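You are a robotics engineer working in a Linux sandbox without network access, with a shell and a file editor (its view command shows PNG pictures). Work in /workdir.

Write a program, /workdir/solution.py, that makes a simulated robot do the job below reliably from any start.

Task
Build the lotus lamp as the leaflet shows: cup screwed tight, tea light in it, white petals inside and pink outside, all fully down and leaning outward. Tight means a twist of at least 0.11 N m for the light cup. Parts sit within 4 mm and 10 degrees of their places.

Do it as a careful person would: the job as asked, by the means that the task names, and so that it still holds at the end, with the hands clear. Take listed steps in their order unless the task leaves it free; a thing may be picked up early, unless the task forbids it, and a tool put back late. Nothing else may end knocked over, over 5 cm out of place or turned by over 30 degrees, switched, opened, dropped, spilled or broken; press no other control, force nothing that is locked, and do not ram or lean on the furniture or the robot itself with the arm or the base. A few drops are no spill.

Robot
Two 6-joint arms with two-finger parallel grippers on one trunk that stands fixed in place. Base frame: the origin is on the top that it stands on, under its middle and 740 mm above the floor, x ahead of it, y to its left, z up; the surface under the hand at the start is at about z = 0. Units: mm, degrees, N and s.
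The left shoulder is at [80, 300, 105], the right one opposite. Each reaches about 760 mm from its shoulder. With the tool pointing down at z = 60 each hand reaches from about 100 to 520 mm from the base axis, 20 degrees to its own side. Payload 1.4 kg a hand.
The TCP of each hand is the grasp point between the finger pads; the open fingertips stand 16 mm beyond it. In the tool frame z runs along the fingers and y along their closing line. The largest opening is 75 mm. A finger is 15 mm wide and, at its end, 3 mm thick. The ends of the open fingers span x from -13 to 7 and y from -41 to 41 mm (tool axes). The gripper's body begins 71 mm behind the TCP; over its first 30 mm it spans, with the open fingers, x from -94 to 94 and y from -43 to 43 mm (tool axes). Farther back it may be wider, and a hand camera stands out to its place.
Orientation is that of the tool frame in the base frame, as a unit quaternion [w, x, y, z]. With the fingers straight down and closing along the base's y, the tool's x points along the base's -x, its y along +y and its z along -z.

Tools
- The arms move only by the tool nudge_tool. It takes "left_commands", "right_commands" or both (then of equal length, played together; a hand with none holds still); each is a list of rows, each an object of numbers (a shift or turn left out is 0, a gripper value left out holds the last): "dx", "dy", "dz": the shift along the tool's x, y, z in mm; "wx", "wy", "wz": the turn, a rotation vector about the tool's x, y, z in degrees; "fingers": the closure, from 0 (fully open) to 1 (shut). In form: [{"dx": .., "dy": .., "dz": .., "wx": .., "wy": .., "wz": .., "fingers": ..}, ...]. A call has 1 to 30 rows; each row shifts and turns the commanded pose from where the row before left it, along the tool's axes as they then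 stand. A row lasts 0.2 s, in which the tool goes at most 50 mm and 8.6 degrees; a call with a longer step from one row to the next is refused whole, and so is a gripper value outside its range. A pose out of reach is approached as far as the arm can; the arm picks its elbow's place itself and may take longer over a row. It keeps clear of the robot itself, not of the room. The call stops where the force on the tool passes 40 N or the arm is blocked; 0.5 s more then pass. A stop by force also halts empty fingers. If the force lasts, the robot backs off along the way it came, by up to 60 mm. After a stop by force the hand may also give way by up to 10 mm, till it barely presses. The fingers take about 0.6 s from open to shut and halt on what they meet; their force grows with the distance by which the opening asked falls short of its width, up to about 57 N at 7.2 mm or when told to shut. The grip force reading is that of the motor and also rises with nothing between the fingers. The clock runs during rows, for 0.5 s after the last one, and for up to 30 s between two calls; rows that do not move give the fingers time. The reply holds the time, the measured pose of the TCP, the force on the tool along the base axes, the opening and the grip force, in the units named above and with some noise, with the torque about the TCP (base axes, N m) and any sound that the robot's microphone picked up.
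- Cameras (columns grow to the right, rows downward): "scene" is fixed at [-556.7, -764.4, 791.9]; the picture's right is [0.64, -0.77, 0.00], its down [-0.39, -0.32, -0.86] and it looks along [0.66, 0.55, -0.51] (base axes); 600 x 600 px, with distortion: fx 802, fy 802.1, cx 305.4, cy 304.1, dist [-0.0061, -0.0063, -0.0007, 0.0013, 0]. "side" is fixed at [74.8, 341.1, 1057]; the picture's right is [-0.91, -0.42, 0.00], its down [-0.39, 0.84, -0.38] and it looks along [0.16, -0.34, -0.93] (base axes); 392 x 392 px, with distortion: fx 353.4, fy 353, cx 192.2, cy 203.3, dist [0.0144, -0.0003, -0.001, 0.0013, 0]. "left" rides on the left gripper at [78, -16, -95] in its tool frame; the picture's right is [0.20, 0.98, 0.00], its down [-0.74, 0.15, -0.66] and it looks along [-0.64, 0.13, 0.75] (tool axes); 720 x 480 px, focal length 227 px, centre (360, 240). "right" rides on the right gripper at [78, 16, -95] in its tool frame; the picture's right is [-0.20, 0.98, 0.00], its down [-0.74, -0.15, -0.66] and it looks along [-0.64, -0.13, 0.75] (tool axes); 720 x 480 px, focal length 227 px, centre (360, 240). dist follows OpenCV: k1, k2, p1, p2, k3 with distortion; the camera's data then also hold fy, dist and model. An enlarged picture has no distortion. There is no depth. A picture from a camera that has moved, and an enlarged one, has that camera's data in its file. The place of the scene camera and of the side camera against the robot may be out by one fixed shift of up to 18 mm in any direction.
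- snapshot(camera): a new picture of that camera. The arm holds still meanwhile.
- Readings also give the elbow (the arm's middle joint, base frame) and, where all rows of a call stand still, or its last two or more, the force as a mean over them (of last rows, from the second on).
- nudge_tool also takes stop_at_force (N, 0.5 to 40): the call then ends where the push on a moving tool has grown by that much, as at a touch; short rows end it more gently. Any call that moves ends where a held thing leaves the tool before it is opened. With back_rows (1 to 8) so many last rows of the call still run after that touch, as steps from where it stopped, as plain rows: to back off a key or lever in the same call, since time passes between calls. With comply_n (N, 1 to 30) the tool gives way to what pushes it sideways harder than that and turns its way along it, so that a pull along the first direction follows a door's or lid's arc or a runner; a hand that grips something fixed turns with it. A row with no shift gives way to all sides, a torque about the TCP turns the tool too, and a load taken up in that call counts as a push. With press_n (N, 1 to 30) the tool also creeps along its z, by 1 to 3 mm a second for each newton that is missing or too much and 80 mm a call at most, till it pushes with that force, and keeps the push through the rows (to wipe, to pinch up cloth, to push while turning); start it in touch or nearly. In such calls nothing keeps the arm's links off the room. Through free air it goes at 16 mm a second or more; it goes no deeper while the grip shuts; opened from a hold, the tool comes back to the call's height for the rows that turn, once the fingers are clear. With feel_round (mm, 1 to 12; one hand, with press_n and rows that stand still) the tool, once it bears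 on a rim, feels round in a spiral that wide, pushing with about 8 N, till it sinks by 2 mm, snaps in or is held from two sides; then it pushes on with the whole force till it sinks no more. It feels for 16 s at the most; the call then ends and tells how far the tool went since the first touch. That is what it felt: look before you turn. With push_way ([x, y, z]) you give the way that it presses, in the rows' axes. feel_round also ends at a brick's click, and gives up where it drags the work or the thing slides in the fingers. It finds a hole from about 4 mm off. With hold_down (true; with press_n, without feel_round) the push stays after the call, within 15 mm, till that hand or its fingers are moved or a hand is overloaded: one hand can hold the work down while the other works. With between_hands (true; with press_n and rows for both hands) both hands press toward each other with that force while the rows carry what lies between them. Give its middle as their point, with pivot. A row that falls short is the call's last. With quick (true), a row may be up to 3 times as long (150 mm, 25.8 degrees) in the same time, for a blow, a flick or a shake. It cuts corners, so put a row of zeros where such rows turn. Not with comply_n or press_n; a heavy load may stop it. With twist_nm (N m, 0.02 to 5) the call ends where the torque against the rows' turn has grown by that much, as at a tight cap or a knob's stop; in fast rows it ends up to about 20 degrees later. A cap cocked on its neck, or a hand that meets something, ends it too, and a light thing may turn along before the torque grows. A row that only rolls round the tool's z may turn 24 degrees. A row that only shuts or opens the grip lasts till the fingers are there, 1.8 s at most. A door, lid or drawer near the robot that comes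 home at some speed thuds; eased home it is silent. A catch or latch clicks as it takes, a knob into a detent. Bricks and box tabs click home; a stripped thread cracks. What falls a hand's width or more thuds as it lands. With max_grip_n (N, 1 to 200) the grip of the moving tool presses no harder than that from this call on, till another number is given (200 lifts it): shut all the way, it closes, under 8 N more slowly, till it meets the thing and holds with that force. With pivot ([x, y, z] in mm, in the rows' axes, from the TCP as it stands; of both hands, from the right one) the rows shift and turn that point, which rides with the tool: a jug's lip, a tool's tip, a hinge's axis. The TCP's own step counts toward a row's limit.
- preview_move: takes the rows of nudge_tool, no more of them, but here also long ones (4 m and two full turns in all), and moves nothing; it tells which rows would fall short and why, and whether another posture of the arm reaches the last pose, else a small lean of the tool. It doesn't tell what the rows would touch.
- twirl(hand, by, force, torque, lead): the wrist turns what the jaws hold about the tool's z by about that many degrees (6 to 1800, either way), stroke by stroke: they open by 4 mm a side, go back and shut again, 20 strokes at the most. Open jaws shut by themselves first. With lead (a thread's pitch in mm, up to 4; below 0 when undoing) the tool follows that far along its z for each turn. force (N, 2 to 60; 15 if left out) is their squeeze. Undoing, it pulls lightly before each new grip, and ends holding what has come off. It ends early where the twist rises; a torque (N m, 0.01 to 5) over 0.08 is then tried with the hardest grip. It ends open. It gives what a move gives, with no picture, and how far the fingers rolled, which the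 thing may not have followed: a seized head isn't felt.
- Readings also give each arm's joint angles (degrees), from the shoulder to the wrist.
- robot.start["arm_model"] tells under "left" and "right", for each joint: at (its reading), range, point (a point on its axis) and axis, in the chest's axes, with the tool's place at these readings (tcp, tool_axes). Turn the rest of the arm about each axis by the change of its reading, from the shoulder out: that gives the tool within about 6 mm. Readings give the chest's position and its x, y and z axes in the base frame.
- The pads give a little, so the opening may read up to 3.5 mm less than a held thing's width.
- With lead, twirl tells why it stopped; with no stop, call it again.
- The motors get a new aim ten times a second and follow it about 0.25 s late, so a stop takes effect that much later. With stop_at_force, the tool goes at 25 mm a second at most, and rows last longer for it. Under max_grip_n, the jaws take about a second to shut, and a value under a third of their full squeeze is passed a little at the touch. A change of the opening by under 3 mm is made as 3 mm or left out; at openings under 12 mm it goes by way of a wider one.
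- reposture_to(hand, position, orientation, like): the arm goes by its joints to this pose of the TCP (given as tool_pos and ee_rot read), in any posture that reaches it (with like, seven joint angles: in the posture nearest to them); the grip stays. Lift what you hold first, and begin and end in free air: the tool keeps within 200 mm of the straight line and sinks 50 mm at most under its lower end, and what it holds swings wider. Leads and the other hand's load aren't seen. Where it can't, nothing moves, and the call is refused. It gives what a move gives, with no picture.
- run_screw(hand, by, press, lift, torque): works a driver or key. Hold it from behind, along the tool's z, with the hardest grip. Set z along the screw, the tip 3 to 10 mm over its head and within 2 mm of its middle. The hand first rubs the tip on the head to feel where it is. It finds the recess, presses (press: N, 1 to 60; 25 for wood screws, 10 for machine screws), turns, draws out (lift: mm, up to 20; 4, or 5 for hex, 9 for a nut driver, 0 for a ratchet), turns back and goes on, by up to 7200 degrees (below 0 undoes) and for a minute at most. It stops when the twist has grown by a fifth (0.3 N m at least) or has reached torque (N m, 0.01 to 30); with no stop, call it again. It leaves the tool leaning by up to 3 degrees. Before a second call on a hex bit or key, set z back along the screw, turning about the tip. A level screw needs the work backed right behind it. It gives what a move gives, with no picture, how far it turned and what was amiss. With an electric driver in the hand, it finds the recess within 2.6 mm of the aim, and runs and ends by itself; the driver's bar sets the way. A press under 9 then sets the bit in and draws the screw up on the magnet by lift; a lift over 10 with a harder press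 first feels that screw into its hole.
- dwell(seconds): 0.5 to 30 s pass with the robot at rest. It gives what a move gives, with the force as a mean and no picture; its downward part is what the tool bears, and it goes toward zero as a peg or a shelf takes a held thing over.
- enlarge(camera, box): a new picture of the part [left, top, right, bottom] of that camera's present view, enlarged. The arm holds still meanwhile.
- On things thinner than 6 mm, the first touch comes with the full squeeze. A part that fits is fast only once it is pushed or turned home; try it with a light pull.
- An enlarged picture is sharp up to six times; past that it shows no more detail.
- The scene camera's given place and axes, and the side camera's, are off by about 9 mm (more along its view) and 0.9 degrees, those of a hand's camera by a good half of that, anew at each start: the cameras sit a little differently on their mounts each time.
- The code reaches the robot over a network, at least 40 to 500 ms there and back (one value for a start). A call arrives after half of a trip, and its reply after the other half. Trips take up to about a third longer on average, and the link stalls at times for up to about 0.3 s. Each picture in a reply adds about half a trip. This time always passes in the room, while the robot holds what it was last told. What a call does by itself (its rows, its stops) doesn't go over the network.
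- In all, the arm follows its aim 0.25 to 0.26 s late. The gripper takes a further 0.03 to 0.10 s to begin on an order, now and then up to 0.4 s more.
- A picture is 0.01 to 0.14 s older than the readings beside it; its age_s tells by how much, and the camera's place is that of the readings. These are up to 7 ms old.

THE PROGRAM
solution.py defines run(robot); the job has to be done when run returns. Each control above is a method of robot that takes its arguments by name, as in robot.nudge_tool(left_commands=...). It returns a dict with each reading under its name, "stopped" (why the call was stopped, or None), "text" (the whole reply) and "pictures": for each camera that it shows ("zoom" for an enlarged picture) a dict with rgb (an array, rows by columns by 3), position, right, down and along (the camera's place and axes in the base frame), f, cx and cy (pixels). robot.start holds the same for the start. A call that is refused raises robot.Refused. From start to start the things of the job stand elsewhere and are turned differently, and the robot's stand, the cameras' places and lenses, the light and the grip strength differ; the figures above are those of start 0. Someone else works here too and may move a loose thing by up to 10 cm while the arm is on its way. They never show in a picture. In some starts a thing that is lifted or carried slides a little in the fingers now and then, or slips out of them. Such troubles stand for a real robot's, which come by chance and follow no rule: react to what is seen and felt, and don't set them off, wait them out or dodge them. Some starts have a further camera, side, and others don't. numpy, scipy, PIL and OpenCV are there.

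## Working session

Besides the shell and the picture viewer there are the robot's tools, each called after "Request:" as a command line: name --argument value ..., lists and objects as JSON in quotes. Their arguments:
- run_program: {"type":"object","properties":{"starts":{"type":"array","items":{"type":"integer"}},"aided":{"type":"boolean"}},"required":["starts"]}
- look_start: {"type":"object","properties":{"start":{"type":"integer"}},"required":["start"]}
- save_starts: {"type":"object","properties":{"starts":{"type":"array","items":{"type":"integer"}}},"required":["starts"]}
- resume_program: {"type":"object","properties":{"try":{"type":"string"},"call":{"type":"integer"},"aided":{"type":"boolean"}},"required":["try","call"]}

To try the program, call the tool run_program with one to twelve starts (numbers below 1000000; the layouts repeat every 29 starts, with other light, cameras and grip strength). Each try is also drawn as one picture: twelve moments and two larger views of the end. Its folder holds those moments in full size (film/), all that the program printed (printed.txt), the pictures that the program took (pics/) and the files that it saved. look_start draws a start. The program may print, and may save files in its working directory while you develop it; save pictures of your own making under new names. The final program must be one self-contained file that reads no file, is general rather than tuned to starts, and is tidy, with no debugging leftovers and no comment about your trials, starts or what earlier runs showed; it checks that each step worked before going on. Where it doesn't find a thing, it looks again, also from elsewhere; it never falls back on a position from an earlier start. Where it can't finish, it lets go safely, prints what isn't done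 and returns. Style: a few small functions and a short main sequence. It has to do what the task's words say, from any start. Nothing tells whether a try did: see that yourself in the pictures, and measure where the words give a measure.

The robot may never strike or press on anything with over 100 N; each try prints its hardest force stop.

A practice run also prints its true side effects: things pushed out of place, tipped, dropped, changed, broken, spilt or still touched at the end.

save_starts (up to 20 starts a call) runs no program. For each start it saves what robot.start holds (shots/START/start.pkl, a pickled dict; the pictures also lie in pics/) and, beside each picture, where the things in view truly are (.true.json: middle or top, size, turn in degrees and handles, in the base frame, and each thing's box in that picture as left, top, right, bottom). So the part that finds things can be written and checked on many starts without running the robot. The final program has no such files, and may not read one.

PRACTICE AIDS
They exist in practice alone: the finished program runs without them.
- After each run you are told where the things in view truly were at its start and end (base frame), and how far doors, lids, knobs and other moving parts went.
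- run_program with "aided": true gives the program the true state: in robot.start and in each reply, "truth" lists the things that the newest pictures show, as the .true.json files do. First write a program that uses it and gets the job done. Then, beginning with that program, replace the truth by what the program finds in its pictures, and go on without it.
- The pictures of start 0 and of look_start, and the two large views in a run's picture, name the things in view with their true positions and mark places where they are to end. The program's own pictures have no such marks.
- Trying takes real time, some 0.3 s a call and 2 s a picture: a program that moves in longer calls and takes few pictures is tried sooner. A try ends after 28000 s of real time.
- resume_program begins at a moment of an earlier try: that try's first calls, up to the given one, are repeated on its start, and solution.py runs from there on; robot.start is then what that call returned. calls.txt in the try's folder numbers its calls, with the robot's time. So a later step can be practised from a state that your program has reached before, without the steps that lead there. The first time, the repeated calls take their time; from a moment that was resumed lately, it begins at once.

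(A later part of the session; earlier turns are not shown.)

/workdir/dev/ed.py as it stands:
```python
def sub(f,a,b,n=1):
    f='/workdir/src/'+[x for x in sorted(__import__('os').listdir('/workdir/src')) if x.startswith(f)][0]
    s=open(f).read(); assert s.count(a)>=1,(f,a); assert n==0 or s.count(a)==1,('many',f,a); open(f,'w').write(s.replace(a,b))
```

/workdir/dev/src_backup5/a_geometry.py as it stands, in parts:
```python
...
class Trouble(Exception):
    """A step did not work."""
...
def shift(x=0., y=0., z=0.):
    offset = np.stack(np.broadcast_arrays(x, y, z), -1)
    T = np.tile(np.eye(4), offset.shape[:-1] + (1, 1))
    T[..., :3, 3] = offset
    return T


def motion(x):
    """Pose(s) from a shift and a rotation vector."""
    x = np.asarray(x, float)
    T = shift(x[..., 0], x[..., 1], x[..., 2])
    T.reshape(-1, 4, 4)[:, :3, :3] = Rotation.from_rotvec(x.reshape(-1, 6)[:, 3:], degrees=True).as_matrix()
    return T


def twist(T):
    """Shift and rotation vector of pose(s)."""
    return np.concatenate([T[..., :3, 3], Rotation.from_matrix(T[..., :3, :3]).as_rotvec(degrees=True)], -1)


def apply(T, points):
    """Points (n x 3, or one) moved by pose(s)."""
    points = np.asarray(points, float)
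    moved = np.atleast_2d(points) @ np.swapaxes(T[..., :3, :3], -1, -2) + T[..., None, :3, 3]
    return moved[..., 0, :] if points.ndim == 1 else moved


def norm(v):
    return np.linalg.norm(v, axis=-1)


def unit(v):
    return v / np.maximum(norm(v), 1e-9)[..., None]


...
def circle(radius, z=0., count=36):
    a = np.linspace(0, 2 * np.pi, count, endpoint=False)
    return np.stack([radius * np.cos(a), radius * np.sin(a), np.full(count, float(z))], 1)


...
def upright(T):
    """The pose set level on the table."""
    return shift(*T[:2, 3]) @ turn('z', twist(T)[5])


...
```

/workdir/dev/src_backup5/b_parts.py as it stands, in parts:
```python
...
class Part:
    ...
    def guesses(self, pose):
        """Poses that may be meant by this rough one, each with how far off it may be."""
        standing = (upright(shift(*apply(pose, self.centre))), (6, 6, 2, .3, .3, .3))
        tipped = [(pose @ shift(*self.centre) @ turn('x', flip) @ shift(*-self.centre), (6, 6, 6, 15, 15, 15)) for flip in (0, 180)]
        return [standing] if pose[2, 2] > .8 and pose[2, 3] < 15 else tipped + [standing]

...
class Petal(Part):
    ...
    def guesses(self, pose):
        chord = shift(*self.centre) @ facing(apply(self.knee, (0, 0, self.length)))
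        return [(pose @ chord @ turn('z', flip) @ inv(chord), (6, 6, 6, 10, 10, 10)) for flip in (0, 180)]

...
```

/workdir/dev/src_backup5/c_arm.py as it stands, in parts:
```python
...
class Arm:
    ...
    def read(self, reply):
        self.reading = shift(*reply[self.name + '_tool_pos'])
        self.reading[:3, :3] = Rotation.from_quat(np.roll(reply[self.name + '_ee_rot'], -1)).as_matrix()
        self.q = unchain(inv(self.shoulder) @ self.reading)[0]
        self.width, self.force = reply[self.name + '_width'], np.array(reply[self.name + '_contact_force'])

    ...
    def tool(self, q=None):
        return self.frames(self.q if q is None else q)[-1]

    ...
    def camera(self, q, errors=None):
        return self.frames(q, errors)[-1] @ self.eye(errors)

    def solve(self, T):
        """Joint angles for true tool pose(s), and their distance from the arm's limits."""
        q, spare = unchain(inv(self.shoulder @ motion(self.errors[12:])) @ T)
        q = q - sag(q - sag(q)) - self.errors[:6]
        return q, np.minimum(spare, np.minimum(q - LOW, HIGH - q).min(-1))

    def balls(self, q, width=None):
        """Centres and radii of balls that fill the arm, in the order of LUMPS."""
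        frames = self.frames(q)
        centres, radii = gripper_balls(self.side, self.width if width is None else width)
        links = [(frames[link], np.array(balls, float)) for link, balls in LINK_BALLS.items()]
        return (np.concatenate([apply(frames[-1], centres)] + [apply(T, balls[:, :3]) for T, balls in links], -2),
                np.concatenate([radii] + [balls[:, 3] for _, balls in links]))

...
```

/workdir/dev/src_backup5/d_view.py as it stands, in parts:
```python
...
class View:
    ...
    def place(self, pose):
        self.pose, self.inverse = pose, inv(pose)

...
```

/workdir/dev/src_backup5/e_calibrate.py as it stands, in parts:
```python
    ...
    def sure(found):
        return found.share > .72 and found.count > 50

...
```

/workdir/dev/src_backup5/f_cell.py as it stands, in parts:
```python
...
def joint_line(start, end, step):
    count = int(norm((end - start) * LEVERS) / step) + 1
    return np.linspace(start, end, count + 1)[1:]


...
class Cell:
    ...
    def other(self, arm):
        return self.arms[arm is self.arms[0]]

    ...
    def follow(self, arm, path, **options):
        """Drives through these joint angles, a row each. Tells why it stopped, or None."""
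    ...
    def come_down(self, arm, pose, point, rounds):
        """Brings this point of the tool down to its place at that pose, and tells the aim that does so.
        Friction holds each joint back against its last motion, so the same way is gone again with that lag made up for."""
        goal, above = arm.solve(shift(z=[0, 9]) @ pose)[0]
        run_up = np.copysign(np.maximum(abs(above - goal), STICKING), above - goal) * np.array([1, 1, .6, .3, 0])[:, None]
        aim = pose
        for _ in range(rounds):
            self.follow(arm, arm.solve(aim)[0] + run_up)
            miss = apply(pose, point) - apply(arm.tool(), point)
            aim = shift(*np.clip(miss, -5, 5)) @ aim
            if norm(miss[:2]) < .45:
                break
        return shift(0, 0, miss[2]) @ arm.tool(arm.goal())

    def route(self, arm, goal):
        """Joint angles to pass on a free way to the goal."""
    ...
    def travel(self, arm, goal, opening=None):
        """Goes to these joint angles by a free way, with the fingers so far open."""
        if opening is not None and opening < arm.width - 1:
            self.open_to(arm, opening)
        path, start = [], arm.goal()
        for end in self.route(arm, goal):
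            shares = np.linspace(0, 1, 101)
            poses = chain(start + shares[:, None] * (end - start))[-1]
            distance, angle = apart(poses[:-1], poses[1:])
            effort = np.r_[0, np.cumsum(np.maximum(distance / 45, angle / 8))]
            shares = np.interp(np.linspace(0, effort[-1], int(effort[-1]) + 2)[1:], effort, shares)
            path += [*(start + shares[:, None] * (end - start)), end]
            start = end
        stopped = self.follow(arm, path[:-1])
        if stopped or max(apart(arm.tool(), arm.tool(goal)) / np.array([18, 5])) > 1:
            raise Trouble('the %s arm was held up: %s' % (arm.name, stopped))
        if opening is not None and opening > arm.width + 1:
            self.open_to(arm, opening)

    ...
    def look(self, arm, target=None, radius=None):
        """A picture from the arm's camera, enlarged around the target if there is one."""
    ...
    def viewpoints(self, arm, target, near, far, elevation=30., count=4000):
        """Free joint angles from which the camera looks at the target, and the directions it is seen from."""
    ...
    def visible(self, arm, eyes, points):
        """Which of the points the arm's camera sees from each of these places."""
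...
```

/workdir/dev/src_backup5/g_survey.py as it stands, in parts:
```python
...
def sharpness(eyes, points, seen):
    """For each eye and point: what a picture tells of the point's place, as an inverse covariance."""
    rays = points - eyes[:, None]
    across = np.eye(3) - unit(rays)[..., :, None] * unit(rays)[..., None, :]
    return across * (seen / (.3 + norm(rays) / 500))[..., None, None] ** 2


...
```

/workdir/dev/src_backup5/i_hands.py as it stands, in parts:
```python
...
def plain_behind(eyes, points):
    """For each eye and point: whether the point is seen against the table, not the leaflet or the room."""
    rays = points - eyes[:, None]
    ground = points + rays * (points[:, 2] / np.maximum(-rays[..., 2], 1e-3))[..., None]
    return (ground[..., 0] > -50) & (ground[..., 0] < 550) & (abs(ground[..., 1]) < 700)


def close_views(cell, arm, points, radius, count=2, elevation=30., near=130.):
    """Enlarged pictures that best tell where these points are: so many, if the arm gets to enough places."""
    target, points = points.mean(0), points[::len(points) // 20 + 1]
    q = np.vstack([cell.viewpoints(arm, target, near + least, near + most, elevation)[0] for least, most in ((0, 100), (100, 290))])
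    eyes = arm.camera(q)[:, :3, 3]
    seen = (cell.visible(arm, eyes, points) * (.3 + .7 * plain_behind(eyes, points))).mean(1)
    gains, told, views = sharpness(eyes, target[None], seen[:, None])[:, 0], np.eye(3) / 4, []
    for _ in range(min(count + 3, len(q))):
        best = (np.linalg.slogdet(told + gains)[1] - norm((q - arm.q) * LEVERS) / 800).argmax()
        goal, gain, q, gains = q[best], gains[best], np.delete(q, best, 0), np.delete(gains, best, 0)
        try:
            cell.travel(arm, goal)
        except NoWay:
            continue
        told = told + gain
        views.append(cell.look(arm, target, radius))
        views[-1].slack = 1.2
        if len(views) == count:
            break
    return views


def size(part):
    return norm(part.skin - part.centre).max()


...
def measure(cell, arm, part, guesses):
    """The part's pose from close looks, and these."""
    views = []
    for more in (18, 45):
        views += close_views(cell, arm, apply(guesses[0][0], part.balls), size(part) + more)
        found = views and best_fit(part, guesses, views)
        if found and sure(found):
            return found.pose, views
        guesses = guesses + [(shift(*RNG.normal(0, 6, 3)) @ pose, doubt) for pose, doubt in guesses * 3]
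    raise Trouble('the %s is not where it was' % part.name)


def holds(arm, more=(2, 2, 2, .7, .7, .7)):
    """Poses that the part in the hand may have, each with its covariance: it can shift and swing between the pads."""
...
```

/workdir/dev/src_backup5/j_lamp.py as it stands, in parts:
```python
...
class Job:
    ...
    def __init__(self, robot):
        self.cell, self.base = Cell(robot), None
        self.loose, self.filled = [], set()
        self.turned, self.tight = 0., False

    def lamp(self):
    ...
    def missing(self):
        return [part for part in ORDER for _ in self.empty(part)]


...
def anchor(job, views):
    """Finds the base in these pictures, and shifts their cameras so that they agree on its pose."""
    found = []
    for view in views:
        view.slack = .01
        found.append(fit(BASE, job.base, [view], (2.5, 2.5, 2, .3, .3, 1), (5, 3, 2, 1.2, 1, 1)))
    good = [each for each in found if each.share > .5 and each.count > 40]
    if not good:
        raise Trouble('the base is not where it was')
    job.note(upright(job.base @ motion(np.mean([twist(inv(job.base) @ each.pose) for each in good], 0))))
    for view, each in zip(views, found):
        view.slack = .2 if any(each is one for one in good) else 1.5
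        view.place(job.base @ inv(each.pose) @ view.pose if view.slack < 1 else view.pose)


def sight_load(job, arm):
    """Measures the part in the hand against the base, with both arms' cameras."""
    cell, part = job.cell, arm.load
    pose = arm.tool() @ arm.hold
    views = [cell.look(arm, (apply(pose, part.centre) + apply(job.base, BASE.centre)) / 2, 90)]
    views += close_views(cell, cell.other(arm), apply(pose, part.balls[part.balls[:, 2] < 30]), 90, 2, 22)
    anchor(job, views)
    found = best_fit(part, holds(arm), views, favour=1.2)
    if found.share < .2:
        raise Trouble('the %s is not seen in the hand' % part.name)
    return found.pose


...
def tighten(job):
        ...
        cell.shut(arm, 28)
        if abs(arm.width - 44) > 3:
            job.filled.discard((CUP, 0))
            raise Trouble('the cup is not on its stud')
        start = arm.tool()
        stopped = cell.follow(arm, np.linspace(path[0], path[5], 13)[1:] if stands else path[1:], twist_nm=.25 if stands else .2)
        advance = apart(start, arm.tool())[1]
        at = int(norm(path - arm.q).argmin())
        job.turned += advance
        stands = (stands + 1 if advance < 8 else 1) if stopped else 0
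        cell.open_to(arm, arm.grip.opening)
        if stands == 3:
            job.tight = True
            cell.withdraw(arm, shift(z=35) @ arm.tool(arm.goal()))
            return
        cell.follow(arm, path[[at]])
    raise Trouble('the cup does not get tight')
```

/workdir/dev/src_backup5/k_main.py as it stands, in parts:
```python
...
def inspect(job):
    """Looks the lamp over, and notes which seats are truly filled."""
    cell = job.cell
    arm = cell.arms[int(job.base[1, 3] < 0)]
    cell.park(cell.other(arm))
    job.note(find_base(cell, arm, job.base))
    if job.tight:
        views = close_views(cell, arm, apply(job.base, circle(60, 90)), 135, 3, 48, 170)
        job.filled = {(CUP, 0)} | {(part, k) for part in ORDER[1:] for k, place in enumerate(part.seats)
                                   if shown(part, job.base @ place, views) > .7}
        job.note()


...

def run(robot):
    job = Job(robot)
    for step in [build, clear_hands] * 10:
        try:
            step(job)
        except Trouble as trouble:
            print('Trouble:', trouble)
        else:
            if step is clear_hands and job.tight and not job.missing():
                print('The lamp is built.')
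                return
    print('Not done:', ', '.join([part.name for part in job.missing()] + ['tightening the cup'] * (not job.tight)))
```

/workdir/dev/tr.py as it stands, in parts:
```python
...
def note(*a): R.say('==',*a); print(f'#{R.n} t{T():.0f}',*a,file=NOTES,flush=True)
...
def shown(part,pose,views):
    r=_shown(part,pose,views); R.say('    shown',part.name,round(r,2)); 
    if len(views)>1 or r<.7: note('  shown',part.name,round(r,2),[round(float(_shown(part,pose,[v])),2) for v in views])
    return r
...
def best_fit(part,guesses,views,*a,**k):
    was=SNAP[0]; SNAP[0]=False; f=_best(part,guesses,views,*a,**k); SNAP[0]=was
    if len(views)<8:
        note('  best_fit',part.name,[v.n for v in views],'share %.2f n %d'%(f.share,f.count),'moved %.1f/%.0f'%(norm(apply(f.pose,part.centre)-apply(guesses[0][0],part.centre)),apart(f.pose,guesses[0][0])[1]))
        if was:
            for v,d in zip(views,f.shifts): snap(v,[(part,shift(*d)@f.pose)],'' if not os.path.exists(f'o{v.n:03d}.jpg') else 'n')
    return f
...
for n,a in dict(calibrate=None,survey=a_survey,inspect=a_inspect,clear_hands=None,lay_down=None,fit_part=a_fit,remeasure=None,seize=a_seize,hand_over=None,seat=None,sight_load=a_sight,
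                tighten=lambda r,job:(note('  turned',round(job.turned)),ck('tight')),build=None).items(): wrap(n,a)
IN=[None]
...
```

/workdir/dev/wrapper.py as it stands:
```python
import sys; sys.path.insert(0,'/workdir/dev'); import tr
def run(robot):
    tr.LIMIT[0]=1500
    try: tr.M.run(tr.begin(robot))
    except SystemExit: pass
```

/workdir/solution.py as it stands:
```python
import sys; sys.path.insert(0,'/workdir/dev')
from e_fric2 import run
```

```bash
cd /workdir/dev; cat > e3.py <<'E'
from ed import sub
sub('i','''def close_views(cell, arm, points, radius, count=2, elevation=30., near=130.):
    """Enlarged pictures that best tell where these points are: so many, if the arm gets to enough places."""
    target, points = points.mean(0), points[::len(points) // 20 + 1]
    q = np.vstack([cell.viewpoints(arm, target, near + least, near + most, elevation)[0] for least, most in ((0, 100), (100, 290))])
    eyes = arm.camera(q)[:, :3, 3]
    seen = (cell.visible(arm, eyes, points) * (.3 + .7 * plain_behind(eyes, points))).mean(1)
    gains, told, views = sharpness(eyes, target[None], seen[:, None])[:, 0], np.eye(3) / 4, []
    for _ in range(min(count + 3, len(q))):
        best = (np.linalg.slogdet(told + gains)[1] - norm((q - arm.q) * LEVERS) / 800).argmax()
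        goal, gain, q, gains = q[best], gains[best], np.delete(q, best, 0), np.delete(gains, best, 0)
        try:
            cell.travel(arm, goal)
        except NoWay:
            continue
        told = told + gain
        views.append(cell.look(arm, target, radius))
        views[-1].slack = 1.2
        if len(views) == count:
            break
    return views
''','''def close_views(cell, arm, points, radius, count, elevation=30., near=130.):
    """Yields up to so many enlarged pictures of the points, each from the place that adds most to the ones before."""
    target, points = points.mean(0), points[::len(points) // 20 + 1]
    q = np.vstack([cell.viewpoints(arm, target, near + least, near + most, elevation)[0] for least, most in ((0, 100), (100, 290))])
    eyes = arm.camera(q)[:, :3, 3]
    seen = (cell.visible(arm, eyes, points) * (.3 + .7 * plain_behind(eyes, points))).mean(1)
    gains, told = sharpness(eyes, target[None], seen[:, None] ** .8)[:, 0], np.eye(3) / 10
    ways, fresh = unit(eyes - target), np.ones(len(q), bool)
    for _ in range(count + 3):
        if not count or not fresh.any():
            break
        best = np.where(fresh, np.linalg.slogdet(told + gains)[1] - norm((q - arm.q) * LEVERS) / 1000, -np.inf).argmax()
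        fresh &= ways @ ways[best] < .98
        try:
            cell.travel(arm, q[best])
        except NoWay:
            continue
        told, count = told + gains[best], count - 1
        view = cell.look(arm, target, radius)
        view.slack = 1.2
        yield view
''')
sub('i','views += close_views(cell, arm, apply(guesses[0][0], part.balls), size(part) + more)','views += close_views(cell, arm, apply(guesses[0][0], part.balls), size(part) + more, 2)')
sub('k','views = close_views(cell, arm, apply(job.base, circle(60, 90)), 135, 3, 48, 170)','views = list(close_views(cell, arm, apply(job.base, circle(60, 90)), 135, 3, 48, 170))')
sub('k','if shown(part, job.base @ place, views) > .7}','if shown(part, job.base @ place, views) > (.45 if part is LIGHT else .72)}')
sub('j','''    good = [each for each in found if each.share > .5 and each.count > 40]
    if not good:
        raise Trouble('the base is not where it was')
    job.note(upright(job.base @ motion(np.mean([twist(inv(job.base) @ each.pose) for each in good], 0))))
    for view, each in zip(views, found):
        view.slack = .2 if any(each is one for one in good) else 1.5
        view.place(job.base @ inv(each.pose) @ view.pose if view.slack < 1 else view.pose)
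''','''    good = [each.pose for each in found if each.share > .5 and each.count > 40]
    if not good:
        raise Trouble('the base is not where it was')
    job.note(upright(job.base @ motion(twist(inv(job.base) @ np.array(good)).mean(0))))
    for view, each in zip(views, found):
        view.slack = 1.5
        if each.share > .3 and each.count > 40:
            view.slack = 4 * each.spread[:3, :3] + .01 * np.eye(3)
            view.place(job.base @ inv(each.pose) @ view.pose)
''')
sub('j','''def sight_load(job, arm):
    """Measures the part in the hand against the base, with both arms' cameras."""
    cell, part = job.cell, arm.load
    pose = arm.tool() @ arm.hold
    views = [cell.look(arm, (apply(pose, part.centre) + apply(job.base, BASE.centre)) / 2, 90)]
    views += close_views(cell, cell.other(arm), apply(pose, part.balls[part.balls[:, 2] < 30]), 90, 2, 22)
    anchor(job, views)
    found = best_fit(part, holds(arm), views, favour=1.2)
    if found.share < .2:
        raise Trouble('the %s is not seen in the hand' % part.name)
    return found.pose
''','''def exact(part, found):
    """Whether the fit tells the place of the part's foot well enough to enter it."""
    slopes = np.c_[np.eye(3), np.radians(np.cross(found.pose[:3, :3] @ part.centre, np.eye(3))).T][:2]
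    blur = np.sqrt(np.trace(slopes @ found.spread @ slopes.T))
    return found.share > .68 and blur < .36 if isinstance(part, Petal) else sure(found)


def sight_load(job, arm):
    """Measures the part in the hand against the base, with both arms' cameras."""
    cell, part, found = job.cell, arm.load, None
    pose = arm.tool() @ arm.hold
    views = [cell.look(arm, (apply(pose, part.centre) + apply(job.base, BASE.centre)) / 2, 90)]
    for view in close_views(cell, cell.other(arm), apply(pose, part.balls[part.balls[:, 2] < 30]), 90, 4, 22):
        views.append(view)
        if len(views) > 2:
            anchor(job, views)
            found = best_fit(part, holds(arm), views, favour=1.2)
            if exact(part, found):
                break
    if not found or found.share < .35:
        raise Trouble('the %s is not seen in the hand' % part.name)
    return found.pose
''')
sub('f','''            self.follow(arm, arm.solve(aim)[0] + run_up)
''','''            path = arm.solve(aim)[0] + run_up
            self.follow(arm, [*joint_line(arm.goal(), path[0], 12), *path[1:]])
''')
sub('f','''        path, start = [], arm.goal()
        for end in self.route(arm, goal):''','''        arm.aim = arm.aim @ motion(twist(inv(arm.aim) @ arm.reading) / 4)   # lest it drift from the robot's own
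        path, start = [], arm.goal()
        for end in self.route(arm, goal):''')
sub('k','''def run(robot):
    job = Job(robot)
    for step in [build, clear_hands] * 10:
        try:
            step(job)
        except Trouble as trouble:
            print('Trouble:', trouble)
        else:
            if step is clear_hands and job.tight and not job.missing():
                print('The lamp is built.')
                return
    print('Not done:', ', '.join([part.name for part in job.missing()] + ['tightening the cup'] * (not job.tight)))
''','''def works(step, job):
    try:
        step(job)
    except Trouble as trouble:
        print('Trouble:', trouble)
        return False
    return True


def run(robot):
    job = Job(robot)
    for _ in range(16):
        built = works(build, job)
        if works(clear_hands, job) and built:
            print('The lamp is built.')
            return
    undone = [part.name for part in job.missing()] + ['tightening the cup'] * (not job.tight)
    print('Not done:', ', '.join(undone) or 'the last check')
''')
sub('j',"        self.turned, self.tight = 0., False\n","        self.tight = False\n")
sub('j',"        job.turned += advance\n","")
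E
python e3.py; sed -i "s/(note('  turned',round(job.turned)),ck('tight'))/ck('tight')/" tr.py; python -c "
import tr
from load import *
# check sign of lever
f=Fit(motion([1,2,3,10,20,30]),1,1,np.eye(6),0); c=WHITE.centre
sl=np.radians(np.cross(f.pose[:3,:3]@c,np.eye(3))).T
piv=shift(*apply(f.pose,c))
print(sl); print(np.array([((piv@motion([0,0,0,*e])@inv(piv)@f.pose)-f.pose)[:3,3] for e in np.eye(3)]).T)
"; cat t17.py fake.py | head -80
```

```text
[[ 0.   -0.83  0.04]
 [ 0.83  0.   -0.26]
 [-0.04  0.26  0.  ]]
[[ 0.   -0.83  0.05]
 [ 0.83  0.   -0.26]
 [-0.04  0.27  0.  ]]
# offline: planner and routes on all layouts, vision stubbed
import sys; sys.path.insert(0,'/workdir/dev')
from aid import *
from fake import Fake
import load as M,collections,resource
def world(s):
    L=layout(s); I=np.eye(4)
    base=[truepose(t)[1] for t in L if t['name']=='lotus base'][0]
    things=[Thing(*truepose(t)) for t in L if t['name'] in('lotus petal','light cup','battery tea light')]
    foot=500 if s%29==10 else 545
    Y=base[1,3]+np.arange(-215,216,7.)
    rest=[boxpts(t,I) for t in L if t['name'] in('petal rack','tail feather','plaque jig','empty peacock plaque')]
    rest+=[np.c_[np.full(len(Y),foot+LEAN*z),Y,np.full(len(Y),z)] for z in range(0,280,7)]
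    return base,things,np.vstack(rest)
class V: slack=1; pose=np.eye(4)
Cell.look=lambda *a,**k:V()
Cell.follow=hooks_follow=sys.modules['hooks']._follow
M.best_fit=lambda part,g,views,*a,**k:Fit(g[0][0],1,100,None,None)
M.fit=lambda part,pose,*a,**k:Fit(pose,1,100,None,None)
M.shown=lambda *a:1
M.anchor=lambda *a:None
M.plain_behind0=M.plain_behind
_shut=Cell.shut
W=[44]
def shut(cell,arm,f): arm.pinching=True; cell.rows(arm,[{'fingers':1-(W[0]-1)/75}])
Cell.shut=shut
LOG=[]
_cv=M.close_views
def cv(*a,**k):
    r=_cv(*a,**k)
    if len(r)<2: LOG.append('(v%d)'%len(r))
    return r
M.close_views=cv
_seize=M.seize
def seize(cell,arm,part,pose,grip,views):
    W[0]=grip.width; q=arm.solve(pose@grip.pose)[0]
    LOG.append(f"{arm.name[0].upper()}{grip.name[0]}"); return _seize(cell,arm,part,pose,grip,views)
M.seize=seize
_seat=M.seat
def seat(job,arm,k,place):
    c=M.placings(job.cell,arm,job.base@place,[held(arm)],-3); LOG.append(f'>{k}:{list(c.values())[0]:.0f}'); return _seat(job,arm,k,place)
M.seat=seat
for s in map(int,sys.argv[1:]):
    base,things,rest=world(s); R=Fake(s); job=Job(R); cell=job.cell; t0=time.time()
    for a in cell.arms: cell.park(a)
    job.note(base); cell.middle=base[1,3]; cell.floor,cell.wall=0.,750.; cell.put('rest',rest); job.loose=things
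    for t in things: cell.put(t,t.skin())
    out=[]
    try:
        for part in ORDER:
            while job.empty(part):
                LOG.clear(); M.fit_part(job,part); out.append(''.join(LOG))
            if part is CUP:
                a,st=longest_stroke(job); out.append(f'[{a.name[0]}{5*len(st)-5}]')
    except Trouble as e:
        import traceback
        out+=[''.join(LOG),'!! '+str(e),str([f.name for f in traceback.extract_tb(e.__traceback__)])]
        E=Endings(job,part); G=[g for g in grips_of(part) if g.name!='tab']
        for a in cell.arms: out.append(a.name+str({k:len(placings(cell,a,base@p,G,.5)) for k,p in E.seats}))
        out+=[str((apply(t.pose,part.centre).round().tolist(),collections.Counter(l[0].name[0]+l[1].name[0] for c,l in starts_at(job,t)))) for t in job.loose if t.part is part]
        pickle.dump((base,job.loose,job.filled,[a.__dict__ for a in cell.arms]),open(f'/workdir/dev/ck/fail{s}.pkl','wb'))
    print(s,base[:2,3],*out,f'cpu {time.time()-t0:.0f} sim {R.t:.0f} calls {R.n} rss {resource.getrusage(0).ru_maxrss//1024}',flush=True)
from load import *
class Fake:
    """kinematics only"""
    Refused=ValueError
    def __init__(s,n):
        s.start=pickle.load(open(f'/workdir/shots/{n}/start.pkl','rb')); s.T={}; s.w={}; s.t=0; s.n=0
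        for h in('left','right'): s.T[h]=Arm(h,s.start).reading; s.w[h]=75.
    def reply(s):
        r=dict(stopped=None,time=s.t,text='')
        for h,T in s.T.items():
            r[h+'_tool_pos']=T[:3,3].copy(); r[h+'_ee_rot']=np.roll(Rotation.from_matrix(T[:3,:3]).as_quat(),1); r[h+'_width']=s.w[h]; r[h+'_contact_force']=[0,0,0]
        return r
    def nudge_tool(s,**a):
        s.n+=1
        for h in s.T:
            rows=a.get(h+'_commands',()); assert len(rows)<=30
            for r in rows:
                x=np.array([r.get(k,0.) for k in('dx','dy','dz','wx','wy','wz')]); assert norm(x[:3])<=50 and norm(x[3:])<=8.6,x
```

```bash
cd /workdir/dev; python - <<'E'
s=open('t17.py').read()
a=s.index('_cv=M.close_views'); b=s.index('_seize=M.seize')
s=s[:a]+s[b:]
s=s.replace("Fit(g[0][0],1,100,None,None)","Fit(g[0][0],1,100,np.zeros((6,6)),None)")
open('t17.py','w').write(s)
E
cat > mksol.sh <<'E'
#!/bin/bash
cat /workdir/src/*.py > /workdir/solution.py; python -m py_compile /workdir/solution.py && wc -l /workdir/solution.py; rm -rf /workdir/__pycache__
E
chmod +x mksol.sh; (time python t17.py 3) 2>&1 | tail -8; sed -i 's/=1500/=2100/' wrapper.py; cp wrapper.py ../solution.py
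```

```text
3 [ 394. -111.] Rw>0:3 [r195] Rw>0:4 Rb>2:2 RtLb>4:2 RtLb>3:3 RtLb>1:3 RtLb>0:6 LtRb>1:3 RtLb>2:2 LtRb>4:2 LtRb>0:2 LbRtLb>3:2 cpu 32 sim 735 calls 347 rss 225

real	0m32.903s
user	0m32.745s
sys	0m0.352s
```

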